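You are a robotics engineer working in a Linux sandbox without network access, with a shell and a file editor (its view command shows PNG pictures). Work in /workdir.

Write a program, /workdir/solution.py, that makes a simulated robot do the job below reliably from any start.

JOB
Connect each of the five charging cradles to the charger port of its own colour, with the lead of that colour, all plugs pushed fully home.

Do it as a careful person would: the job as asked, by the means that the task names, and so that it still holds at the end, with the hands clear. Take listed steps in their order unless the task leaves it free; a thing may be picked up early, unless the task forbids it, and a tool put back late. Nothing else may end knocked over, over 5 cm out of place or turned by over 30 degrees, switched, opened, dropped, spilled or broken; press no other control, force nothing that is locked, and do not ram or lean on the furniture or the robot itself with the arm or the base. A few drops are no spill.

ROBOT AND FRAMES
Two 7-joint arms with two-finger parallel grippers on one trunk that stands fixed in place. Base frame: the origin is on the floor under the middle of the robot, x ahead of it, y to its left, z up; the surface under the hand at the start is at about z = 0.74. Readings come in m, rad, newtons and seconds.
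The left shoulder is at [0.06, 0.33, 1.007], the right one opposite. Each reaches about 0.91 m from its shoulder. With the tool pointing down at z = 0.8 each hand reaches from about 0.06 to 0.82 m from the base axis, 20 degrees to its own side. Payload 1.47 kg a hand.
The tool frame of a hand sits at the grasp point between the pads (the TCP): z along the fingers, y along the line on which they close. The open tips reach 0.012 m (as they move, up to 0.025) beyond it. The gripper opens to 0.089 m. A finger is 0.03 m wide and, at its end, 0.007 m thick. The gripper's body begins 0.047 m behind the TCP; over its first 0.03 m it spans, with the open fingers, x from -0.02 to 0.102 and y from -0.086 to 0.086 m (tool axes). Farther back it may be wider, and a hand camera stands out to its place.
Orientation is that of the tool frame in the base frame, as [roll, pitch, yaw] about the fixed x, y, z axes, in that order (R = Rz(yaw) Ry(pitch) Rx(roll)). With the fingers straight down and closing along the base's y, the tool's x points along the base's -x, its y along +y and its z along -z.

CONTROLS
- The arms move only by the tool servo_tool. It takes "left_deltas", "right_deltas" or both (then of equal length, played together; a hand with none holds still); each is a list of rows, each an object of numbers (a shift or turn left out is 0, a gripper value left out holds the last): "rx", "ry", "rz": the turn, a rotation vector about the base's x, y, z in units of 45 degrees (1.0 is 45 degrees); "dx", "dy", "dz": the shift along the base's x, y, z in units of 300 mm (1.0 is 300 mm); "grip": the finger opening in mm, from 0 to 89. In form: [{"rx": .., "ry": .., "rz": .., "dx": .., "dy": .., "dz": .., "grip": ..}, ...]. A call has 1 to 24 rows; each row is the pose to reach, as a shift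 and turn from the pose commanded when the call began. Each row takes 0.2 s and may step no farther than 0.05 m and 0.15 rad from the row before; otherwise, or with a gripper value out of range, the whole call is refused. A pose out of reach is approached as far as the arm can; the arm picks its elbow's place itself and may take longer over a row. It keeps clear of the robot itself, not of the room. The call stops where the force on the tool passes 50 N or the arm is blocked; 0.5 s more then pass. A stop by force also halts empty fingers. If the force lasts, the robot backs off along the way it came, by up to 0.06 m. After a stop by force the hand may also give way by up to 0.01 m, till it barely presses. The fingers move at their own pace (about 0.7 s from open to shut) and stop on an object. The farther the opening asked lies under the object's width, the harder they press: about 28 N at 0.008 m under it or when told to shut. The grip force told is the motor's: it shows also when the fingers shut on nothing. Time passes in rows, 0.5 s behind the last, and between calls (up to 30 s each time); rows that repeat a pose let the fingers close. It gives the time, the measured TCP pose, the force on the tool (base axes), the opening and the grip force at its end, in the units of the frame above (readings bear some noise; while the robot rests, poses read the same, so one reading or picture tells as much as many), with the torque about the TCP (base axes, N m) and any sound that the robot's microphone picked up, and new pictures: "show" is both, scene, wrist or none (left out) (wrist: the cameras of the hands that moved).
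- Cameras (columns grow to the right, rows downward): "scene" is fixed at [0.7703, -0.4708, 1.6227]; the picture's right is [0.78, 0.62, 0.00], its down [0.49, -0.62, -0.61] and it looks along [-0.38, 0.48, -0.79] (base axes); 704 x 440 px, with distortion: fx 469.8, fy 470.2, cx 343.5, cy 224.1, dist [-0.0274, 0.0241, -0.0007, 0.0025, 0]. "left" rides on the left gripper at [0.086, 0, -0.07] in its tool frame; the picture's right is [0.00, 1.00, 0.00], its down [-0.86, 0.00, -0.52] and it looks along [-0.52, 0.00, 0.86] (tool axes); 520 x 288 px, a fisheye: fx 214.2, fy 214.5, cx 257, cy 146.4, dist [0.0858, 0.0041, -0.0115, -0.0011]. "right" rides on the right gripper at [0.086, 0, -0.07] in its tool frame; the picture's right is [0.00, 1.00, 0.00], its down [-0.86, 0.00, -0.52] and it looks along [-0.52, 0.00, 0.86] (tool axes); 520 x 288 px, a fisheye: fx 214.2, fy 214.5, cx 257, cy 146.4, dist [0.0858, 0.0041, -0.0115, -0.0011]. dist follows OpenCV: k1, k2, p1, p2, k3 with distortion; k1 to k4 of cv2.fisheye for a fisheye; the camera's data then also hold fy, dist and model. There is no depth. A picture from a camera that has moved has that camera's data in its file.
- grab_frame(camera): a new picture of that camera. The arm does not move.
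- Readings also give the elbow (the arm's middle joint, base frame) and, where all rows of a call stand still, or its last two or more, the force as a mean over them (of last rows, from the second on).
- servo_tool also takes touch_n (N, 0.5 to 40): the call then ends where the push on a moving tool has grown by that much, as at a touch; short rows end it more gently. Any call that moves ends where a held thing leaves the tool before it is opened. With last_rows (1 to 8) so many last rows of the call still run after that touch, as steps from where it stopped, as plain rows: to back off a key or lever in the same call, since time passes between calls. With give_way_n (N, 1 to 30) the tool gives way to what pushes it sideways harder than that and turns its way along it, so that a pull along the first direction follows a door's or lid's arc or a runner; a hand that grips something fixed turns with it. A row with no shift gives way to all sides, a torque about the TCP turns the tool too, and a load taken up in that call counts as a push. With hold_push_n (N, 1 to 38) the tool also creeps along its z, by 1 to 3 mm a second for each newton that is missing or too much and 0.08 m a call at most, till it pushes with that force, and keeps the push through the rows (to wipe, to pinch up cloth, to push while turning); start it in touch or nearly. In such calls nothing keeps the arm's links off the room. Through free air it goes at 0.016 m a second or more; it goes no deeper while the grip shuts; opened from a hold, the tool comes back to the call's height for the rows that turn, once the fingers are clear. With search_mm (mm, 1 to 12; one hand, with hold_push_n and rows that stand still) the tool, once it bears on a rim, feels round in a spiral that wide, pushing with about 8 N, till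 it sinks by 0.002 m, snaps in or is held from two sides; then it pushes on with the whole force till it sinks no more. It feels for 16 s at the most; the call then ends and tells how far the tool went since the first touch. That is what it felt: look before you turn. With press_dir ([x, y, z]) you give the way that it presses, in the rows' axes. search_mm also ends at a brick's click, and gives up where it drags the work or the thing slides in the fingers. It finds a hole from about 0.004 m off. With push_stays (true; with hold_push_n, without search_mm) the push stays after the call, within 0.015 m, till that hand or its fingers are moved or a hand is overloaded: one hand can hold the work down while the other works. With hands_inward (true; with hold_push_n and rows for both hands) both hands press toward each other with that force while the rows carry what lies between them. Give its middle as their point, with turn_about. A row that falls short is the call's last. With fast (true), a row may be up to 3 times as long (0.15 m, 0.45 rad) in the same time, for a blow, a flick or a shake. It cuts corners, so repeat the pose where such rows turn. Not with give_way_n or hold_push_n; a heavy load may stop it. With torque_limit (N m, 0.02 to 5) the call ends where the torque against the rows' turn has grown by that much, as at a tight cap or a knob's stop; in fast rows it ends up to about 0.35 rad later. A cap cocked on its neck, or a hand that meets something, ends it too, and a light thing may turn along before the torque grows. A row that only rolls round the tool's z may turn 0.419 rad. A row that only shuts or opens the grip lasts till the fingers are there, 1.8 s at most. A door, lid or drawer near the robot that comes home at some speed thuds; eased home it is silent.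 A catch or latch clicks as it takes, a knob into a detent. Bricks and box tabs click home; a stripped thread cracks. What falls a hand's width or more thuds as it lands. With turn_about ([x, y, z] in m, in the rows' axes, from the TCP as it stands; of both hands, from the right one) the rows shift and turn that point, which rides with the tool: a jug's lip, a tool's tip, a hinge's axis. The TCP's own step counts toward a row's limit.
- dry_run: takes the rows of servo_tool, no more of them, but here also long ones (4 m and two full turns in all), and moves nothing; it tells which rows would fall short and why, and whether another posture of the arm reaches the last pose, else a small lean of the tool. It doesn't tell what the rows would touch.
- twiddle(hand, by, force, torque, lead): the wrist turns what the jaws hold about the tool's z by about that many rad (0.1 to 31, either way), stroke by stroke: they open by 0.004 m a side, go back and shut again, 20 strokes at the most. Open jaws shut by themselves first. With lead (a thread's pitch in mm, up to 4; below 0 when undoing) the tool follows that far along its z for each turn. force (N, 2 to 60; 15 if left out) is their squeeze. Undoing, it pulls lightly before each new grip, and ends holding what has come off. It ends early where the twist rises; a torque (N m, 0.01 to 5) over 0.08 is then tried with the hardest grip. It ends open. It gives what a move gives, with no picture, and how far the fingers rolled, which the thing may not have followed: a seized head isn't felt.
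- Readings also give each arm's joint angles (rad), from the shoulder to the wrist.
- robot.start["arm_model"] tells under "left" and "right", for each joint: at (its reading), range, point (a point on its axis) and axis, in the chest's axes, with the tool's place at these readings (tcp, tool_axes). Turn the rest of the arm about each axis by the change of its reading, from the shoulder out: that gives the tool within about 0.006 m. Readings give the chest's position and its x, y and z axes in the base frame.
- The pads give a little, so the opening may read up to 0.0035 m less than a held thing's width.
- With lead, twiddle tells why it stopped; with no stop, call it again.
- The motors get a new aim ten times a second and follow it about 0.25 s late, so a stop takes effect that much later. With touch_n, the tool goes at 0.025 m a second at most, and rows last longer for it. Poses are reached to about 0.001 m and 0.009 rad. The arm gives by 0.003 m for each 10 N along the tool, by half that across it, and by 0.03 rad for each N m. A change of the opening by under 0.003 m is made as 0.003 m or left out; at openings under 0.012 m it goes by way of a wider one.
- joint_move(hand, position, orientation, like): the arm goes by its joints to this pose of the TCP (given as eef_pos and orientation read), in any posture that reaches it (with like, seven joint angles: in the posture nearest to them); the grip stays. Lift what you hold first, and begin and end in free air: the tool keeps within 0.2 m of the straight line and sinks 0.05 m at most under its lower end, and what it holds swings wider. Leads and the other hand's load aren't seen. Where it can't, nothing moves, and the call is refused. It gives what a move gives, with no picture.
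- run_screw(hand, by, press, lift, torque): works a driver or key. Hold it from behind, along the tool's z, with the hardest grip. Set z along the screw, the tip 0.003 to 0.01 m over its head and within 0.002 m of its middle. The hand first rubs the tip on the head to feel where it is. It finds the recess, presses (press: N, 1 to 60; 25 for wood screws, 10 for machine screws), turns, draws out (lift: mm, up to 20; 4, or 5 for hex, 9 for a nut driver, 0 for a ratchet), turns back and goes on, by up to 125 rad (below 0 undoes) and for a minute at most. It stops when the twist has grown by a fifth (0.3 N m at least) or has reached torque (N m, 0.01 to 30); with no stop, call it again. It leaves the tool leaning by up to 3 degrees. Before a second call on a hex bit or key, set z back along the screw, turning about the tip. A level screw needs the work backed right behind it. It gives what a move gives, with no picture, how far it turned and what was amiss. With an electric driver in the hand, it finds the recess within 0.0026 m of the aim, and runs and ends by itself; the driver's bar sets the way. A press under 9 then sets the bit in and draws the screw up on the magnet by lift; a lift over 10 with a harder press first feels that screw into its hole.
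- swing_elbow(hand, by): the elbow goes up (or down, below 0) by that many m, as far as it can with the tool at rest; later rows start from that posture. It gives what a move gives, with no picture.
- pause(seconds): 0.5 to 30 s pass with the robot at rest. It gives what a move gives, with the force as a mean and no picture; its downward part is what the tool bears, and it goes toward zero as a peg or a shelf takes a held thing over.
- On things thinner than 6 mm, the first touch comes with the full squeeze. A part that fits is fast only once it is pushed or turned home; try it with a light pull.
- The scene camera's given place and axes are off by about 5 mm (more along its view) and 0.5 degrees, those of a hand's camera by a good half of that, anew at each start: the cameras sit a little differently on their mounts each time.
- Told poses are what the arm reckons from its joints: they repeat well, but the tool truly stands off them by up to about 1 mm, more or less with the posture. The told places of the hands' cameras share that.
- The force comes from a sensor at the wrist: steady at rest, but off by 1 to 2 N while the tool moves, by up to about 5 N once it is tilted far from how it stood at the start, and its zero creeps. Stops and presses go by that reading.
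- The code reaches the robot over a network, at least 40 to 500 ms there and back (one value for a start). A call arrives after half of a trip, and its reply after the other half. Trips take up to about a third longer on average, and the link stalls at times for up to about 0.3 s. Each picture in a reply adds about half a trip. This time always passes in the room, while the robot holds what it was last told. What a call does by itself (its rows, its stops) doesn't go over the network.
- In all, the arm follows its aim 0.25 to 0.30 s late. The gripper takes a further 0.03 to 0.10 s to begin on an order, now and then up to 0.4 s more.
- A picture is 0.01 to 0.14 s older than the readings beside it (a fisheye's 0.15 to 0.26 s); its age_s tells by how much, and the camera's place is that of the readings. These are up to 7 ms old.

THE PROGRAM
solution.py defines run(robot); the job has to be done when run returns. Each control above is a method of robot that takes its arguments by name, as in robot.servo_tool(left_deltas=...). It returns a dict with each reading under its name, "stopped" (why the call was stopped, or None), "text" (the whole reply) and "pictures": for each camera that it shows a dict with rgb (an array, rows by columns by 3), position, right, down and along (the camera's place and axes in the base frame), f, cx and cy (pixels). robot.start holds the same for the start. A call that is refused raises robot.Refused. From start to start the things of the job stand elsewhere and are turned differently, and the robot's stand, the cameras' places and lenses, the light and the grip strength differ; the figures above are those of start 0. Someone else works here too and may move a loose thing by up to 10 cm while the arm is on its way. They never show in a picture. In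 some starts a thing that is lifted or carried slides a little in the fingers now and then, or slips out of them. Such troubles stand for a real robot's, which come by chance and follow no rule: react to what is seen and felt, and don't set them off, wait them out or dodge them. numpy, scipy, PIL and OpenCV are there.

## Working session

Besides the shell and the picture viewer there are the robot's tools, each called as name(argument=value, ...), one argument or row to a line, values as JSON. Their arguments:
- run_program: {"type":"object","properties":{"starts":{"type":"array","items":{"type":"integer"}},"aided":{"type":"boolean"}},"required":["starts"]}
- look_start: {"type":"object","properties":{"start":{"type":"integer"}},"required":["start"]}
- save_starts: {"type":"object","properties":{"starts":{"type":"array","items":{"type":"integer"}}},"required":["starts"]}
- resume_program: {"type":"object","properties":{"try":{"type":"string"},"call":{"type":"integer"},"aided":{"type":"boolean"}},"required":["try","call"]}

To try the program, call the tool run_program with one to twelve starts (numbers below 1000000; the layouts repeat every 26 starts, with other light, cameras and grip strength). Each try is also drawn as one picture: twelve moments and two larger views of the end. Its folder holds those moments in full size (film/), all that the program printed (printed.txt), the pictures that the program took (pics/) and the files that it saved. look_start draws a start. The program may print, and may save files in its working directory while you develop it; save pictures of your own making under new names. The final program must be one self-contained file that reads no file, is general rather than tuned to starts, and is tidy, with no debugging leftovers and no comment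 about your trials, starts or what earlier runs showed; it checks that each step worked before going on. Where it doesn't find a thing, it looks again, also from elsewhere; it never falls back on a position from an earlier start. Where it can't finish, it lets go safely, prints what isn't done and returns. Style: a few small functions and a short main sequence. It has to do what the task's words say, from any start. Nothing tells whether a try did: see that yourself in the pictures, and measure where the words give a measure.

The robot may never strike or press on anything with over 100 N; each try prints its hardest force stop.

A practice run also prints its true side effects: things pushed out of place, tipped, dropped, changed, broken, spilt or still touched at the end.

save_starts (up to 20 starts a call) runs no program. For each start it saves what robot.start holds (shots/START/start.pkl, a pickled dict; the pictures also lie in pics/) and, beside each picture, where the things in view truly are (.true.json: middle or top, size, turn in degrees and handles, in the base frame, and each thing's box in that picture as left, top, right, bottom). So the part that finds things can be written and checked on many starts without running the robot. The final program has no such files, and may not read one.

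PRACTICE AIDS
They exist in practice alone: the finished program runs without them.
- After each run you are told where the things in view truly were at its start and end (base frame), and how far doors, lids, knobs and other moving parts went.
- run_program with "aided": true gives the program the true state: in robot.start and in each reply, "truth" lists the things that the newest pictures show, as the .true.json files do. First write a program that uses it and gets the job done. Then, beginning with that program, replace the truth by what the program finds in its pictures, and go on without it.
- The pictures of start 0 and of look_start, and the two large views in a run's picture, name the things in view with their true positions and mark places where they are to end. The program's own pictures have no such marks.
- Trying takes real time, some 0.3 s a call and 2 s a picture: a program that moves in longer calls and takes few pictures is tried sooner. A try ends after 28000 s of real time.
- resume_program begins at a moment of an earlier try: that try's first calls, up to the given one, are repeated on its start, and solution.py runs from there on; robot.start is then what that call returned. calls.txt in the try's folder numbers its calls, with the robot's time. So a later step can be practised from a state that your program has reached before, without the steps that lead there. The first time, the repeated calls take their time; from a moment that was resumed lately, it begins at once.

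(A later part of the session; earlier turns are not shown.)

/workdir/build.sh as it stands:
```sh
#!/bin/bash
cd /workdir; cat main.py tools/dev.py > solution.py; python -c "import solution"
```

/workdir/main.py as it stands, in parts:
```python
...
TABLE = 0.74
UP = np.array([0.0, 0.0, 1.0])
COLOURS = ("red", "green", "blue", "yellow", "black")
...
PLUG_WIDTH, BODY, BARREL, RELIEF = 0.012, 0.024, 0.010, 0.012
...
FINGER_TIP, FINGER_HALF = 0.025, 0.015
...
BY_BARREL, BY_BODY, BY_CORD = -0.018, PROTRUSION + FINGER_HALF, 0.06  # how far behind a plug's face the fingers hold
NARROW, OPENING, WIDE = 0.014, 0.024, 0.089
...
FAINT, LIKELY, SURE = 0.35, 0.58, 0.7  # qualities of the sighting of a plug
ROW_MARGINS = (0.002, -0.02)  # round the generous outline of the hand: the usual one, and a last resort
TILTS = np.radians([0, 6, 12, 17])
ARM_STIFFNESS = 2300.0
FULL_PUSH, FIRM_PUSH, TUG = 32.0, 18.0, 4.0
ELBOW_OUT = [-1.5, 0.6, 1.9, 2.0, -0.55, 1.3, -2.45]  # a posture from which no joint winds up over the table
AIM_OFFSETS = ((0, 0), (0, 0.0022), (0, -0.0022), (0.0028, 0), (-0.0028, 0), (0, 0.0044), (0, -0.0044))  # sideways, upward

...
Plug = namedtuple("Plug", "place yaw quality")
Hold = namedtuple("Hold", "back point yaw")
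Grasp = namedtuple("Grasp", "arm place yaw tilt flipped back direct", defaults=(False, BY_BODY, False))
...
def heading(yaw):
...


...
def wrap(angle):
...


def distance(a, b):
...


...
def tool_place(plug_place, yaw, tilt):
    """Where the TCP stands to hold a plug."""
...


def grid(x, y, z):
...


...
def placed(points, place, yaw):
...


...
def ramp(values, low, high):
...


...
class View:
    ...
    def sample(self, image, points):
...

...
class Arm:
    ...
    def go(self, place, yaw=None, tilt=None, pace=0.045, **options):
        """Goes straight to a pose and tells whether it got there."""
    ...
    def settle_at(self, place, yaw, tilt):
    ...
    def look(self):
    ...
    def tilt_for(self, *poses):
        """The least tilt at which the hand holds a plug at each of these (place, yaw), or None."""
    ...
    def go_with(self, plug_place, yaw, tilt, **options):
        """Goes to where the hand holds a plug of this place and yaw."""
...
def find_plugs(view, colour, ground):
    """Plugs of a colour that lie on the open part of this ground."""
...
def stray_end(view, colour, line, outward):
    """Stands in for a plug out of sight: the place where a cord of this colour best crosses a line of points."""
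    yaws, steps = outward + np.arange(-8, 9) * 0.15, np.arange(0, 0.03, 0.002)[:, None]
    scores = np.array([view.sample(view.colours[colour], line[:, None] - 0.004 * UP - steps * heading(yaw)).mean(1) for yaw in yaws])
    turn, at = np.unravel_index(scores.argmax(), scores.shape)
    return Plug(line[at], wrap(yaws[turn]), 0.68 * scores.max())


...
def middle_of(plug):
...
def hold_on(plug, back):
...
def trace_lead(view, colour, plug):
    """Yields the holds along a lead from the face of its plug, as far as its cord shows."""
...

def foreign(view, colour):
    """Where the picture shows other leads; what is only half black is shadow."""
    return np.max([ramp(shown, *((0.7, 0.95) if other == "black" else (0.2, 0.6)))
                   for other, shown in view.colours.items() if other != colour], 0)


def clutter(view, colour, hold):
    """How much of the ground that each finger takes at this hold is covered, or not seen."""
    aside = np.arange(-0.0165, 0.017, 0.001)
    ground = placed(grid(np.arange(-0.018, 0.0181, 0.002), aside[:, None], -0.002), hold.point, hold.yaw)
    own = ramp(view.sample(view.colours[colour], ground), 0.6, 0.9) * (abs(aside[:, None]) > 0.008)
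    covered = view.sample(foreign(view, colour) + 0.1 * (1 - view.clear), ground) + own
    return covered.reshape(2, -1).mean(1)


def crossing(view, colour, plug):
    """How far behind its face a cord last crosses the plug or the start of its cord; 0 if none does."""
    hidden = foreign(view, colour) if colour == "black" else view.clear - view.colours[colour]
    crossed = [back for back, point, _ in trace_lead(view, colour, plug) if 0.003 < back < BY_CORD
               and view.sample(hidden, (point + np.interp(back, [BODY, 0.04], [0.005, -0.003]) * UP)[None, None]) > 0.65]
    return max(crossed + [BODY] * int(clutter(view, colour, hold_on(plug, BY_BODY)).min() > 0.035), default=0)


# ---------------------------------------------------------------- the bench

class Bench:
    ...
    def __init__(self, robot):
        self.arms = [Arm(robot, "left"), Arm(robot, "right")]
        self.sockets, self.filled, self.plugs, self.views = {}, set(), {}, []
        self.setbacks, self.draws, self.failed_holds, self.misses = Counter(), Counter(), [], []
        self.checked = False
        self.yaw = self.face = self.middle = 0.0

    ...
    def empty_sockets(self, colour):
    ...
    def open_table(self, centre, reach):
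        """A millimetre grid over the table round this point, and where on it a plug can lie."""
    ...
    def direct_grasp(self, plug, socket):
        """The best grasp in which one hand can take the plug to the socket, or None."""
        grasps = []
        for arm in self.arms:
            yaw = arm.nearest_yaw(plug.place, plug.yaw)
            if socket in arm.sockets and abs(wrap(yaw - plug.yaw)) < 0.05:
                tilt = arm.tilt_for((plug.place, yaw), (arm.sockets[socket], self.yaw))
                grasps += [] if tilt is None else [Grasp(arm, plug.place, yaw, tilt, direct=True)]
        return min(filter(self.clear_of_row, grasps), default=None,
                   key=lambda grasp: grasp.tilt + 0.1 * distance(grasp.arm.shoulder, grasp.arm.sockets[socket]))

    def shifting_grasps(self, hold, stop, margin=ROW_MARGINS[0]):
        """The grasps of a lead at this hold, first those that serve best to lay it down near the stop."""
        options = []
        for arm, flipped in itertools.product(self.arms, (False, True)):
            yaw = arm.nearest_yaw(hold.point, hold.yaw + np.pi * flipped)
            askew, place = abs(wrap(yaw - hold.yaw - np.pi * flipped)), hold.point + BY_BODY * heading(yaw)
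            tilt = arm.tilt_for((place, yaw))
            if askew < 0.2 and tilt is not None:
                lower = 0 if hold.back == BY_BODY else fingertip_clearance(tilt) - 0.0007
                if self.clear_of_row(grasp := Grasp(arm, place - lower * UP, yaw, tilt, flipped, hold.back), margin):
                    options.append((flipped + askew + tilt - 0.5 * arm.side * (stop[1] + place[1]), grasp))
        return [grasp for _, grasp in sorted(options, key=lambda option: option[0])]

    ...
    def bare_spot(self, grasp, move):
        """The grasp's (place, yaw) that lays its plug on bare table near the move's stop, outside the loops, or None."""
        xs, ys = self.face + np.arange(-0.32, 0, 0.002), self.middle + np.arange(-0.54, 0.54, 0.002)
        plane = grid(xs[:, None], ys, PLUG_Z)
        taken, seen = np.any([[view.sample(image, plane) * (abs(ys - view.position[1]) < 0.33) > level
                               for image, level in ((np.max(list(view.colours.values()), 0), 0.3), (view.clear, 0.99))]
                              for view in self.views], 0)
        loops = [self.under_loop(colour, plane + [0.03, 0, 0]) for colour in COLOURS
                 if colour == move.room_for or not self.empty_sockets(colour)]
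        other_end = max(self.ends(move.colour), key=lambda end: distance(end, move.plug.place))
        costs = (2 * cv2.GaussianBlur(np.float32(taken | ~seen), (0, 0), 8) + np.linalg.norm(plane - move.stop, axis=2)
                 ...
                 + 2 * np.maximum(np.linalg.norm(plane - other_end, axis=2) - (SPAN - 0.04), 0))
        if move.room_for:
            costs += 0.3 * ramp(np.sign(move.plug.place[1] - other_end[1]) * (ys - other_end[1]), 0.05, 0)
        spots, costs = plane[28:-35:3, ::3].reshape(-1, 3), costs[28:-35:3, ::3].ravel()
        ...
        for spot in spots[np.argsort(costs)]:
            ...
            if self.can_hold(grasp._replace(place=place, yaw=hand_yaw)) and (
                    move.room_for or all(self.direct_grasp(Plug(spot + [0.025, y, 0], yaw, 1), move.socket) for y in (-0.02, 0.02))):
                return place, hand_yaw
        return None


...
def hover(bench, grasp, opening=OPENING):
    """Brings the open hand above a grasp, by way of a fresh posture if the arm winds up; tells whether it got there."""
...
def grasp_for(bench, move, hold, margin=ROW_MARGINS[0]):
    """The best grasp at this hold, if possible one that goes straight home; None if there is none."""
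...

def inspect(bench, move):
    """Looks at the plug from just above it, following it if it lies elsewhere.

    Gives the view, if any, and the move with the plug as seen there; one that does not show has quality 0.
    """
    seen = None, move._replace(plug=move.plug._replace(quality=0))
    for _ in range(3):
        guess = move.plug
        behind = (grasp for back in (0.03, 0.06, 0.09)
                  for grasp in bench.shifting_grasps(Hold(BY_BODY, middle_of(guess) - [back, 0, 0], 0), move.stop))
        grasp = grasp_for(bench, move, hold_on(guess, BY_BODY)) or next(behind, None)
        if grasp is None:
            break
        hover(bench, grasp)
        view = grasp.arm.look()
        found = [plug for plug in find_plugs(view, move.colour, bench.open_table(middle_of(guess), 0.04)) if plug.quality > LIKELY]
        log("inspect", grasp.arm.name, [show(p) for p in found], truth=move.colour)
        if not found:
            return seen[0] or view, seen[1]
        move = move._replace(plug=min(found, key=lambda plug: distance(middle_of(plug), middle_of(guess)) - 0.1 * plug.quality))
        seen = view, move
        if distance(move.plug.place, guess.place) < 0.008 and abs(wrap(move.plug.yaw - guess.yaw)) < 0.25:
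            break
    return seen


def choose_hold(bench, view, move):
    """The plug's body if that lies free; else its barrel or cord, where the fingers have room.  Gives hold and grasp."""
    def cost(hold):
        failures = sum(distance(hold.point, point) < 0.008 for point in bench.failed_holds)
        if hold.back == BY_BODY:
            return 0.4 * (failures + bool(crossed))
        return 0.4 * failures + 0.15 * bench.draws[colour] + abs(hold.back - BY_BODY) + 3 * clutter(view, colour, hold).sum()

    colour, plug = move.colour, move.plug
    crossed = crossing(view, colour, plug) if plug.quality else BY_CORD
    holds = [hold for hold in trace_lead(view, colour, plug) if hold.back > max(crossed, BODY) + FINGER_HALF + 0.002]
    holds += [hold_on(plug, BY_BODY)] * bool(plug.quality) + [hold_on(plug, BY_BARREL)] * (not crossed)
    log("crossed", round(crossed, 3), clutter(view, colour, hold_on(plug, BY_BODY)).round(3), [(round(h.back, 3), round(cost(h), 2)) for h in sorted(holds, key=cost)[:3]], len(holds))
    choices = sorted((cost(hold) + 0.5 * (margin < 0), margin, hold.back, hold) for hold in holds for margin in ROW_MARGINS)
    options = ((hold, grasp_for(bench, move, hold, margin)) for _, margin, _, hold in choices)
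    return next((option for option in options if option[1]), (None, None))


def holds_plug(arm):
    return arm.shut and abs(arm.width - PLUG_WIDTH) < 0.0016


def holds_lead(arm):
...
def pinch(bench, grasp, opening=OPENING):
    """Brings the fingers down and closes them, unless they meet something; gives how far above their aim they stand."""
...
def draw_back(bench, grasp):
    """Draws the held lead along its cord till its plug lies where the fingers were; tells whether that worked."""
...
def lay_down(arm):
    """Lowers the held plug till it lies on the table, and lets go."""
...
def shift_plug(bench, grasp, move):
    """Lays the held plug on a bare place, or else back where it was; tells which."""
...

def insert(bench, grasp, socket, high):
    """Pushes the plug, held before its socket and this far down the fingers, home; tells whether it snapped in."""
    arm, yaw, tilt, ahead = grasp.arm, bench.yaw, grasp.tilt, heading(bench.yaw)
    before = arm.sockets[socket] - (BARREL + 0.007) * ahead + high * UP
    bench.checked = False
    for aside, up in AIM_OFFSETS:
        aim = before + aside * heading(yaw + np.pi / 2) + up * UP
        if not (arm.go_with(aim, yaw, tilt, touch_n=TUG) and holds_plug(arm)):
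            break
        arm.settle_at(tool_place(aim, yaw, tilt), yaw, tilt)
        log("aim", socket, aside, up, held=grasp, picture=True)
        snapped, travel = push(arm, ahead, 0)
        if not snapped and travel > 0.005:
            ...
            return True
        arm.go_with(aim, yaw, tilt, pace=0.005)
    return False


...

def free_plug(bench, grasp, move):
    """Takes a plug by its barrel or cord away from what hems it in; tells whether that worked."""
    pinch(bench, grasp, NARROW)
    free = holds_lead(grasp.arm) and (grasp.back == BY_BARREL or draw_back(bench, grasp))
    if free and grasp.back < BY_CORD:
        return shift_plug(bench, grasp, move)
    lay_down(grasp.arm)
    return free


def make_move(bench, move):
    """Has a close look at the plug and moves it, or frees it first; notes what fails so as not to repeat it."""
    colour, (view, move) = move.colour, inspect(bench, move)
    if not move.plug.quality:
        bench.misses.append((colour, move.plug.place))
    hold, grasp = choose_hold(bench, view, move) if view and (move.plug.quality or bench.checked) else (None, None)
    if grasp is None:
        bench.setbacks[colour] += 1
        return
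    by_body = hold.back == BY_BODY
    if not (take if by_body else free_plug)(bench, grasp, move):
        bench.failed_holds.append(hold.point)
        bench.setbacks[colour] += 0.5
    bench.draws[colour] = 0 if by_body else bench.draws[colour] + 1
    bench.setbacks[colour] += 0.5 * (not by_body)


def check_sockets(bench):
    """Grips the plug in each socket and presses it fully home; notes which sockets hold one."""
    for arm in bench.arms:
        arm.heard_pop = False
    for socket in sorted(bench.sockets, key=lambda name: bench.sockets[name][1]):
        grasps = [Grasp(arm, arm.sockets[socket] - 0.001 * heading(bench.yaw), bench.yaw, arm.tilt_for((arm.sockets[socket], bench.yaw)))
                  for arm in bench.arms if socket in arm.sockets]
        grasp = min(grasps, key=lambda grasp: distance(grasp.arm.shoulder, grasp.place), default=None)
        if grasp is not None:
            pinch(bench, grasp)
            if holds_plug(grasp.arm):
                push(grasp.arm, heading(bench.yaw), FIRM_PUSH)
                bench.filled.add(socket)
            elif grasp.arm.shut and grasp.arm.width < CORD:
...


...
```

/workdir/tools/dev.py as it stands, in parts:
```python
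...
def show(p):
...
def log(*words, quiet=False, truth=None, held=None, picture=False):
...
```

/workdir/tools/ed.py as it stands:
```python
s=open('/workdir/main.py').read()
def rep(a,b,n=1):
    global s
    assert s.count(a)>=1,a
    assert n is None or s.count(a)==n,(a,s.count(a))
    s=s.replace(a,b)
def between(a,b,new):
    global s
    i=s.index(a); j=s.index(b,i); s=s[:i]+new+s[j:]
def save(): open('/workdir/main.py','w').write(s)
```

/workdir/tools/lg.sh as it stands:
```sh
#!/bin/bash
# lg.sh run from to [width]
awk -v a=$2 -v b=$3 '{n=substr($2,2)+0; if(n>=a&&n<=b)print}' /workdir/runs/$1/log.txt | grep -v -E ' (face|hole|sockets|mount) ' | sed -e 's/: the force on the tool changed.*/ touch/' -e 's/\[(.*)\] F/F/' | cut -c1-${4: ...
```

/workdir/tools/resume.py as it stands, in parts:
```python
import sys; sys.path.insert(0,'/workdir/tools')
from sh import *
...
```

View /workdir/v/a.png

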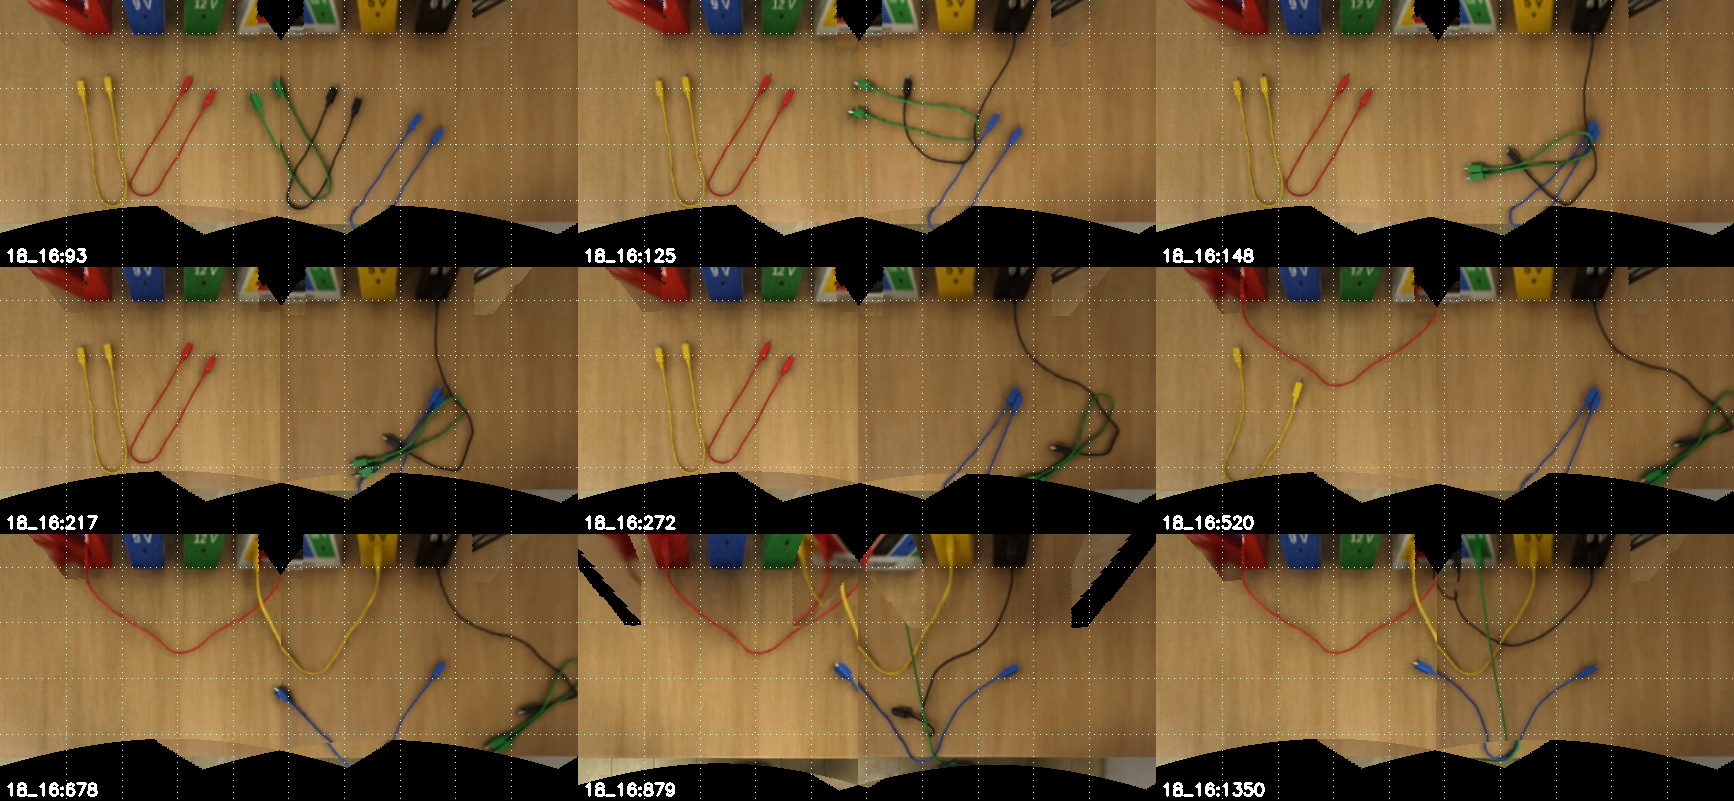

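```bash
cd /workdir && cp main.py tools/main_v4.py && cat > /tmp/e4.py <<'EOF'
import sys; sys.path.insert(0,'/workdir/tools')
from ed import *
between('AIM_OFFSETS =','\nShot =','''AIMS = ((0, 0, 0), (0, 0, 0.2), (0, 0.0022, 0), (0, -0.0022, 0), (0.0028, 0, 0), (-0.0028, 0, 0), (0, 0, 0.1),
        (0, -0.0044, 0))  # corrections to try at a socket: sideways, upward, nose up
''')
# stray ends
rep('''    scores = np.array([view.sample(view.colours[colour], line[:, None] - 0.004 * UP - steps * heading(yaw)).mean(1) for yaw in yaws])
''','''    shown = ramp(view.colours[colour], 0.4 * (colour == "black"), 0.7)
    scores = np.array([view.sample(shown, line[:, None] - 0.004 * UP - steps * heading(yaw)).mean(1) for yaw in yaws])
''')
# crossings
between('def foreign(','def clutter(','''def foreign(view, colour, among=COLOURS):
    """Where the picture shows other leads; what is only half black is shadow."""
    return np.max([ramp(shown, *((0.7, 0.95) if other == "black" else (0.2, 0.6))) * (other in among)
                   for other, shown in view.colours.items() if other != colour], 0)


''')
between('def crossing(','\n# ---------------------------------------------------------------- the bench','''def crossing(view, colour, plug, fixed):
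    """How far behind its face the plug is last crossed; 0 if it lies free.

    Behind its body only the fixed leads count: a loose one would be dragged along by drawing the plug back.
    """
    hidden = foreign(view, colour) if colour == "black" else view.clear - view.colours[colour]
    tied = hidden * (cv2.dilate(foreign(view, colour, fixed), np.ones((5, 5))) > 0.5)
    crossed = [back for back, point, _ in trace_lead(view, colour, plug) if 0.003 < back < BY_CORD and view.sample(
        hidden if back < BODY - 0.003 else tied, (point + np.interp(back, [BODY, 0.04], [0.005, -0.003]) * UP)[None, None]) > 0.65]
    return max(crossed, default=0)

''')
between('def choose_hold(','def holds_plug(','''def choose_hold(bench, view, move):
    """The plug's body if that lies free; else its barrel or cord, where the fingers have room.  Gives hold and grasp."""
    def cost(hold):
        failures = sum(distance(hold.point, point) < 0.008 for point in bench.failed_holds)
        if hold.back == BY_BODY:
            return 0.4 * (failures + bool(crossed or clutter(view, colour, hold).min() > 0.035))
        return (0.4 * failures + 0.15 * bench.draws[colour] + abs(hold.back - BY_BODY) + 3 * clutter(view, colour, hold).sum()
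                + 0.25 * (hold.back >= BY_CORD and not crossed))

    colour, plug = move.colour, move.plug
    fixed = [other for other in COLOURS if not bench.empty_sockets(other)]
    crossed = crossing(view, colour, plug, fixed) if plug.quality else BODY + RELIEF
    holds = [hold for hold in trace_lead(view, colour, plug) if hold.back > max(crossed, BODY) + FINGER_HALF + 0.002]
    holds += [hold_on(plug, BY_BODY)] * bool(plug.quality) + [hold_on(plug, BY_BARREL)] * (not crossed)
    log("crossed", round(crossed, 3), clutter(view, colour, hold_on(plug, BY_BODY)).round(3), [(round(h.back, 3), round(cost(h), 2)) for h in sorted(holds, key=cost)[:3]], len(holds))
    choices = sorted((cost(hold) + 0.5 * (margin < 0), margin, hold.back, hold) for hold in holds for margin in ROW_MARGINS)
    options = ((hold, grasp_for(bench, move, hold, margin)) for _, margin, _, hold in choices)
    return next((option for option in options if option[1]), (None, None))


''')
# direct grasp
between('            if socket in arm.sockets and abs(wrap(yaw - plug.yaw))','    def shifting_grasps(','''            place = middle_of(plug) + BODY / 2 * heading(yaw)
            if socket in arm.sockets and abs(wrap(yaw - plug.yaw)) < ASKEW:
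                tilt = arm.tilt_for((place, yaw), (arm.sockets[socket], self.yaw))
                grasps += [] if tilt is None else [Grasp(arm, place, yaw, tilt, direct=True)]
        return min(filter(self.clear_of_row, grasps), default=None, key=lambda grasp: (
            grasp.tilt + 3 * abs(wrap(grasp.yaw - plug.yaw)) + 0.1 * distance(grasp.arm.shoulder, grasp.arm.sockets[socket])))

''')
rep('if askew < 0.2 and','if askew < ASKEW and')
rep('ARM_STIFFNESS = 2300.0\n','ASKEW = 0.2  # by how much closing fingers may turn a plug\nARM_STIFFNESS = 2300.0\n')
# spots used before
rep('self.failed_holds, self.misses = Counter(), Counter(), [], []\n        self.checked = False','self.checked = Counter(), Counter(), False\n        self.failed_holds, self.misses, self.used_spots = [], [], []')
rep('''        if move.room_for:
            costs +=''','''        costs += 0.1 * sum(np.linalg.norm(plane - spot, axis=2) < 0.04 for colour, spot in self.used_spots if colour == move.colour)
        if move.room_for:
            costs +=''')
rep('''for y in (-0.02, 0.02))):
                return place, hand_yaw''','''for y in (-0.02, 0.02))):
                self.used_spots.append((move.colour, spot))
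                return place, hand_yaw''')
# unseen plugs
between('def inspect(','def choose_hold(','''def inspect(bench, move):
    """Looks at the plug from just above it, following it if it lies elsewhere; gives the view and the plug, or Nones.

    If only a cord shows there, a plug of quality 0 is put at its end.
    """
    seen = None, None
    for _ in range(3):
        guess = move.plug
        behind = (grasp for back in (0.03, 0.06, 0.09)
                  for grasp in bench.shifting_grasps(Hold(BY_BODY, middle_of(guess) - [back, 0, 0], 0), move.stop))
        grasp = grasp_for(bench, move, hold_on(guess, BY_BODY)) or next(behind, None)
        if grasp is None:
            break
        hover(bench, grasp)
        view = grasp.arm.look()
        found = [plug for plug in find_plugs(view, move.colour, bench.open_table(middle_of(guess), 0.04)) if plug.quality > LIKELY]
        log("inspect", grasp.arm.name, [show(p) for p in found], truth=move.colour)
        if not found:
            cord = stray_end(view, move.colour, placed(grid(0, np.arange(-0.03, 0.03, 0.001), 0), guess.place, guess.yaw), guess.yaw)
            hidden = Plug(cord.place + (BODY + RELIEF) * heading(cord.yaw), cord.yaw, 0)
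            return (view, hidden) if bench.checked and not seen[0] and cord.quality > FAINT else seen
        move = move._replace(plug=min(found, key=lambda plug: distance(middle_of(plug), middle_of(guess)) - 0.1 * plug.quality))
        seen = view, move.plug
        if distance(move.plug.place, guess.place) < 0.008 and abs(wrap(move.plug.yaw - guess.yaw)) < 0.25:
            break
    return seen


''')
between('def free_plug(','def check_sockets(','''def free_plug(bench, grasp, move):
    """Takes a plug by its barrel or cord away from what hems it in; tells whether that worked."""
    pinch(bench, grasp, NARROW)
    free = holds_lead(grasp.arm) and (grasp.back == BY_BARREL or draw_back(bench, grasp))
    if free and grasp.back < BY_CORD:
        return shift_plug(bench, grasp, move)
    lay_down(grasp.arm)
    return free


def fish_out(bench, grasp, move):
    """Lifts a cord till its hidden plug dangles, and trails that onto the table; tells whether that worked."""
    arm = grasp.arm
    pinch(bench, grasp, NARROW)
    top = np.array([bench.face - 0.17, arm.position[1], TABLE + 0.22])
    along = np.array([0.02, np.clip(move.stop[1] - top[1], -0.15, 0.15), -0.13])
    lifted = holds_lead(arm) and arm.go(top, touch_n=1.5 * TUG) and arm.go(top + along, touch_n=TUG)
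    log("pull", lifted, "fish", arm.position, "w", arm.width, "F", arm.force)
    lay_down(arm)
    return lifted


def make_move(bench, move):
    """Has a close look at the plug and moves it, or frees it first; notes what fails so as not to repeat it."""
    colour, (view, plug) = move.colour, inspect(bench, move)
    if not (plug and plug.quality):
        bench.misses.append((colour, move.plug.place))
    move = move._replace(plug=plug)
    hold, grasp = choose_hold(bench, view, move) if plug else (None, None)
    if grasp is None:
        bench.setbacks[colour] += 1
        return
    by_body = hold.back == BY_BODY
    if not (take if by_body else free_plug if plug.quality else fish_out)(bench, grasp, move):
        bench.failed_holds.append(hold.point)
        bench.setbacks[colour] += 0.5
    bench.draws[colour] = 0 if by_body else bench.draws[colour] + 1
    bench.setbacks[colour] += 0.5 * (not by_body) + 0.2 * (by_body and not grasp.direct)


''')
between('def insert(','        log("aim"','''def insert(bench, grasp, socket, high):
    """Pushes the plug, held before its socket and this far down the fingers, home; tells whether it snapped in."""
    arm, yaw, ahead, left = grasp.arm, bench.yaw, heading(bench.yaw), heading(bench.yaw + np.pi / 2)
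    before = arm.sockets[socket] - (BARREL + 0.007) * ahead
    bench.checked = False
    for aside, up, pitch in AIMS:
        reach = Rotation.from_rotvec(-pitch * left).apply(tool_place(high * UP, yaw, grasp.tilt))
        aim = before + aside * left + up * UP + reach, yaw, grasp.tilt + pitch
        if not (arm.go(*aim, touch_n=TUG) and holds_plug(arm)):
            break
        arm.settle_at(*aim)
''')
rep('log("aim", socket, aside, up,','log("aim", socket, aside, up, pitch,')
rep('        arm.go_with(aim, yaw, tilt, pace=0.005)\n','        arm.go(*aim, pace=0.005)\n')
save()
EOF
python /tmp/e4.py && grep -n 'AIM_OFF' main.py; python tools/resume.py 018_start16 1620; sed -n '1618,1626p' runs/018_start16/calls.txt; grep -n CHECK runs/018_start16/log.txt | head -1; sed -n '868,880p' runs/018_start16/calls.txt | tr '\n' ';'
```

```text
{('black', 'cradle'), ('black', 'port'), ('yellow', 'cradle'), ('red', 'cradle'), ('yellow', 'port'), ('red', 'port'), ('blue', 'cradle'), ('green', 'port'), ('blue', 'port')}
1618 2598.3 s servo_tool
1619 2599.3 s servo_tool
1620 2600.5 s servo_tool
1621 2601.5 s servo_tool
1622 2604.5 s servo_tool
1623 2605.3 s servo_tool
1624 2607.1 s servo_tool
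1625 2608.2 s pause
1626 2608.3 s grab_frame
477:2604.5 #1622 CHECK 9
868 1483.3 s pause;869 1483.4 s grab_frame;870 1489.4 s servo_tool;871 1492.2 s servo_tool;872 1493.3 s pause;873 1493.3 s grab_frame;874 1499.6 s servo_tool;875 1500.8 s pause;876 1500.8 s grab_frame;877 1504.9 s servo_tool;878 1506.0 s pause;879 1506.1 s grab_frame;880 1511.8 s servo_tool;
```

```bash
cd /workdir && python tools/resume.py 018_start16 879 && python -c "import solution"
```

```text
{('yellow', 'cradle'), ('black', 'cradle'), ('yellow', 'port'), ('red', 'cradle'), ('red', 'port'), ('green', 'port')}
```

resume_program(
  try="018_start16",
  call=879,
  aided=true,
)

```text
start 16: the program ran to its end; ended at 2291 s after 575 calls; force stops 0; side effects: none; picture: runs/019_start16/film.png
truly, at the start (base frame, m): red lead middle [0.452, 0.176, 0.742]; red plug middle [0.571, 0.135, 0.746], turned -120.0 degrees; red plug middle [0.547, 0.093, 0.746], turned -120.0 degrees; blue lead middle [0.385, -0.229, 0.742]; blue plug middle [0.501, -0.276, 0.746], turned -123.0 degrees; blue plug middle [0.475, -0.317, 0.746], turned -123.0 degrees; green lead middle [0.444, -0.068, 0.744]; green plug middle [0.54, 0.01, 0.746], turned -66.0 degrees; green plug middle [0.565, -0.032, 0.746], turned -62.0 degrees; yellow lead middle [0.443, 0.28, 0.742]; yellow plug middle [0.561, 0.322, 0.746], turned -82.0 degrees; yellow plug middle [0.568, 0.274, 0.746], turned -82.0 degrees; black lead middle [0.427, -0.098, 0.743]; black plug middle [0.548, -0.127, 0.746], turned -114.0 degrees; black plug middle [0.529, -0.171, 0.746], turned -110.0 degrees; honey stirrer middle [0.756, -0.305, 0.831], turned -90.0 degrees
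truly, at the end (base frame, m): red lead middle [0.562, 0.143, 0.756]; red plug middle [0.65, 0.3, 0.776], turned -90.0 degrees; red plug middle [0.65, -0.014, 0.776], turned -90.0 degrees; blue lead middle [0.557, 0.047, 0.758]; blue plug middle [0.65, 0.205, 0.776], turned -90.0 degrees; blue plug middle [0.65, -0.086, 0.776], turned -90.0 degrees; green lead middle [0.569, 0.018, 0.769]; green plug middle [0.65, 0.11, 0.776], turned 90.0 degrees; green plug middle [0.65, -0.122, 0.776], turned 103.0 degrees; yellow lead middle [0.542, -0.093, 0.755]; yellow plug middle [0.65, 0.022, 0.776], turned -90.0 degrees; yellow plug middle [0.65, -0.21, 0.776], turned -90.0 degrees; black lead middle [0.579, -0.161, 0.766]; black plug middle [0.65, -0.05, 0.776], turned 84.0 degrees; black plug middle [0.65, -0.305, 0.775], turned -90.0 degrees; milk whisk middle [0.756, 0.3, 0.828], turned -90.0 degrees
clock 2291 wall 1103 calls 575
```

```bash
cd /workdir; python tools/res.py 019; tools/lg.sh 019_start16 0 600 210 | grep -E 'MOVE|pull|aim|push|heard|STOP|crossed' | head -40
```

```text
019_16 ok |  kP25:S bP83:S bC141:S.......(w0)..=9 gC361:i0h54(w2)DL gC383:S[6].........=10
1550.0 #25 MOVE black port (0.4049 -0.0983 68d q0.96) [ 0.462 -0.05   0.776] True None
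1566.3 #33 crossed 0 [0.    0.074] [(0.02, 0.0), (-0.018, 0.73)] 2
1593.3 #46 aim ('black', 'port') 0 0 0 | INHAND [-13.2 -12.4   0.7] dyaw -90 tilt 85 [ 0.632 -0.062  0.777]
1603.3 #55 push True 10.9 F [-26.3   9.6   6.4] end [ 0.6428 -0.0505  0.8   ]
1639.8 #83 MOVE blue port (0.4806 -0.3177 -63d q0.94) [ 0.462 -0.186  0.776] True None
1643.8 #86 crossed 0 [0. 0.] [(0.02, 0.0), (0.042, 0.02), (0.044, 0.02)] 46
1676.3 #105 aim ('blue', 'port') 0 0 0 | INHAND [ 0.5 -0.1  1.4] dyaw -0 tilt 91 [ 0.646 -0.086  0.777]
1684.2 #112 push True 10.0 F [-19.   -5.3   4.8] end [ 0.6431 -0.0859  0.7984]
1724.7 #141 MOVE blue cradle (0.4831 0.0121 62d q0.95) [0.462 0.205 0.776] True None
1730.9 #145 crossed 0 [0.095 0.   ] [(0.02, 0.0), (0.054, 0.03), (0.052, 0.03)] 46
1757.3 #158 aim ('blue', 'cradle') 0 0 0 | INHAND [ 1.3 -0.2  0.1] dyaw -0 tilt 91 [0.646 0.204 0.776]
1764.1 #164 push True 10.0 F [-10.1   3.    1.8] end [0.6421 0.2046 0.7991]
2002.0 #361 MOVE green cradle (0.3473 -0.1504 -163d q0.63) [0.462 0.11  0.776] True None
2004.8 #364 crossed 0.036 [0. 0.] [(0.054, 0.03), (0.056, 0.04), (0.058, 0.04)] 58
2031.1 #373 pull True fish [ 0.5121 -0.0019  0.83  ] w 0.0024 F [-0.2 -0.2  0. ]
2045.5 #383 MOVE green cradle (0.4583 -0.1075 -71d q0.96) [0.462 0.11  0.776] True None
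2051.4 #387 crossed 0 [0.    0.055] [(0.02, 0.0), (0.042, 0.19), (0.044, 0.19)] 46
2080.5 #402 aim ('green', 'cradle') 0 0 0 | INHAND [-25.2   0.    0.3] dyaw 180 tilt 91 [0.62  0.11  0.776]
2088.3 #409 push True 10.1 F [-19.2   5.5   6.9] end [0.6424 0.1093 0.7991]
```

```bash
cd /workdir && python tools/resume.py 015_start12 1361 && python -c "import solution"; sed -n '1359,1362p' runs/015_start12/calls.txt
```

```text
{('black', 'port'), ('red', 'cradle'), ('black', 'cradle'), ('blue', 'port'), ('yellow', 'port'), ('red', 'port'), ('yellow', 'cradle'), ('blue', 'cradle')}
1359 2352.2 s servo_tool
1360 2353.4 s pause
1361 2353.6 s grab_frame
1362 2358.2 s servo_tool
```

resume_program(
  try="015_start12",
  call=1361,
  aided=true,
)

```text
start 12: the program ran to its end; ended at 2700 s after 252 calls; force stops 0; side effects: none; picture: runs/020_start12/film.png
truly, at the start (base frame, m): red lead middle [0.416, 0.158, 0.744]; red plug middle [0.527, 0.191, 0.746], turned -97.0 degrees; red plug middle [0.549, 0.144, 0.746], turned -87.0 degrees; blue lead middle [0.445, -0.223, 0.742]; blue plug middle [0.566, -0.256, 0.746], turned -117.0 degrees; blue plug middle [0.544, -0.299, 0.746], turned -118.0 degrees; green lead middle [0.402, 0.13, 0.743]; green plug middle [0.525, 0.103, 0.746], turned -116.0 degrees; green plug middle [0.504, 0.058, 0.746], turned -106.0 degrees; yellow lead middle [0.455, 0.289, 0.742]; yellow plug middle [0.541, 0.38, 0.746], turned -55.0 degrees; yellow plug middle [0.569, 0.341, 0.746], turned -55.0 degrees; black lead middle [0.341, -0.152, 0.743]; black plug middle [0.467, -0.101, 0.746], turned -74.0 degrees; black plug middle [0.448, -0.131, 0.746], turned -62.0 degrees; honey stirrer middle [0.706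, -0.255, 0.831], turned -90.0 degrees
truly, at the end (base frame, m): red lead middle [0.554, 0.178, 0.771]; red plug middle [0.6, 0.35, 0.776], turned -89.0 degrees; red plug middle [0.6, 0.036, 0.776], turned -82.0 degrees; blue lead middle [0.524, 0.094, 0.758]; blue plug middle [0.6, 0.255, 0.776], turned -90.0 degrees; blue plug middle [0.6, -0.036, 0.776], turned -90.0 degrees; green lead middle [0.541, 0.07, 0.769]; green plug middle [0.6, 0.16, 0.776], turned -90.0 degrees; green plug middle [0.6, -0.072, 0.776], turned -91.0 degrees; yellow lead middle [0.531, -0.035, 0.764]; yellow plug middle [0.6, -0.16, 0.776], turned -90.0 degrees; yellow plug middle [0.6, 0.072, 0.776], turned -90.0 degrees; black lead middle [0.498, -0.131, 0.754]; black plug middle [0.6, 0.0, 0.776], turned -90.0 degrees; black plug middle [0.6, -0.255, 0.776], turned -90.0 degrees; milk whisk middle [0.706, 0.35, 0.828], turned -90.0 degrees
clock 2700 wall 1296 calls 252
```

```bash
cd /workdir; python tools/res.py 020; tools/lg.sh 020_start12 0 600 210 | grep -E 'MOVE|pull|aim|push|heard|STOP|crossed|pick ' | head -30
```

```text
020_12 ok |  gC6:xS gP56:xS..........=10
2358.8 #6 MOVE green cradle (0.4326 0.3702 131d q0.93) [0.414 0.26  0.776] True None
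2364.9 #9 crossed 0 [0.001 0.   ] [(0.02, 0.0), (0.042, 0.02), (0.044, 0.02)] 46
2374.2 #16 pick 20 left tilt 0.0 yaw 123.0 flip False off [ 0.5 -0.2  0.2] w 0.012 F [0.7 0.8 0.2] | INHAND [ 0.6 -0.2  2.7] dyaw -0 tilt 75 [0.4309 0.3709 0.749 ]
2397.2 #27 aim ('green', 'cradle') 0 0 0 | INHAND [-0.1  0.6  3.7] dyaw 0 tilt 76 [0.595 0.16  0.78 ]
2401.1 #29 push False 0.1 F [-8.   1.7  2.3] end [0.5851 0.1593 0.7997]
2410.6 #39 aim ('green', 'cradle') 0 0 0.2 | INHAND [-1.1  0.6  6.3] dyaw 0 tilt 88 [0.594 0.16  0.777]
2419.6 #46 push True 9.4 F [-18.9   6.1   5.2] end [0.5885 0.1593 0.7946]
2431.9 #56 MOVE green port (0.4028 0.1223 -42d q0.97) [ 0.414 -0.072  0.776] True None
2439.0 #60 crossed 0 [0.   0.03] [(0.02, 0.0), (-0.018, 0.04), (0.042, 0.16)] 4
2451.1 #69 pick 20 right tilt 0.0 yaw -41.0 flip False off [-0.2  0.3 -0.1] w 0.0125 F [0.9 0.  0.5] | INHAND [-1.2  0.2  2.1] dyaw 0 tilt 80 [0.4028 0.1225 0.748 ]
2472.6 #77 aim ('green', 'port') 0 0 0 | INHAND [-0.7  0.3  2.8] dyaw 0 tilt 81 [ 0.596 -0.072  0.779]
2479.3 #82 push False 3.6 F [-19.9  -6.7   7.4] end [ 0.5878 -0.0718  0.8007]
2489.8 #92 aim ('green', 'port') 0 0 0.2 | INHAND [-1.7  0.   5.5] dyaw 0 tilt 92 [ 0.596 -0.072  0.776]
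2498.6 #99 push True 9.4 F [-17.4  -6.9   4.7] end [ 0.5899 -0.0717  0.795 ]
2513.1 #110 pick 20 right tilt 0.0 yaw 0.0 flip False off [-0.2  0.2  0.2] w 0.012 F [0.3 1.4 0.6] | INHAND [ 0.1  0.  -0.3] dyaw 0 tilt 90 [ 0.613 -0.255  0.776]
2530.0 #123 pick 20 right tilt 0.0 yaw 0.0 flip False off [ 0.6  0.  -0.3] w 0.012 F [0.1 0.5 0.9] | INHAND [-0.8  0.2  0.3] dyaw 0 tilt 90 [ 0.613 -0.16   0.776]
2551.0 #140 pick 20 right tilt 0.0 yaw 0.0 flip False off [-0.8  0.   0.3] w 0.012 F [ 0.4 -0.1  0.5] | INHAND [ 0.8  0.5 -0.2] dyaw 1 tilt 90 [ 0.613  -0.0718  0.776 ]
2572.2 #158 pick 20 right tilt 0.0 yaw 0.0 flip False off [-0.7  0.1  0.7] w 0.012 F [ 0.2 -0.1  0.6] | INHAND [ 0.9 -0.  -0.8] dyaw -0 tilt 90 [ 0.613 -0.036  0.776]
2597.6 #175 pick 20 left tilt 0.0 yaw 0.0 flip False off [-0.4  0.5  0.3] w 0.012 F [-0.2  1.4 -0.5] | INHAND [ 3.   0.6 -0.3] dyaw 0 tilt 90 [0.613 0.    0.776]
2616.7 #190 pick 20 left tilt 0.0 yaw 0.0 flip False off [-0.8  0.5 -0.7] w 0.0125 F [ 0.2  1.8 -1. ] | INHAND [0.6 4.1 0.8] dyaw 15 tilt 91 [0.6106 0.0394 0.776 ]
2635.0 #204 pick 20 left tilt 0.0 yaw 0.0 flip False off [-0.1 -0.1  0. ] w 0.012 F [ 0.4  1.  -0.4] | INHAND [ 2.5  1.2 -0. ] dyaw 1 tilt 90 [0.613  0.0722 0.776 ]
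2652.8 #217 pick 20 left tilt 0.0 yaw 0.0 flip False off [ 0.2  0.2 -0.4] w 0.012 F [-0.1  1.  -0.6] | INHAND [1.9 0.7 0.4] dyaw 0 tilt 89 [0.613 0.16  0.776]
2669.4 #230 pick 20 left tilt 0.0 yaw 0.0 flip False off [0.1 0.2 0. ] w 0.012 F [0.5 0.4 0. ] | INHAND [1.8 1.2 0. ] dyaw 1 tilt 90 [0.613  0.2552 0.776 ]
2686.4 #243 pick 20 left tilt 0.0 yaw 0.0 flip False off [ 0.2  0.1 -0.7] w 0.0125 F [ 0.   1.3 -0.5] | INHAND [0.6 1.3 0.7] dyaw 1 tilt 90 [0.612  0.3502 0.776 ]
```

```bash
cd /workdir && cp main.py tools/main_v5.py && ./build.sh
```

```text
(no output)
```

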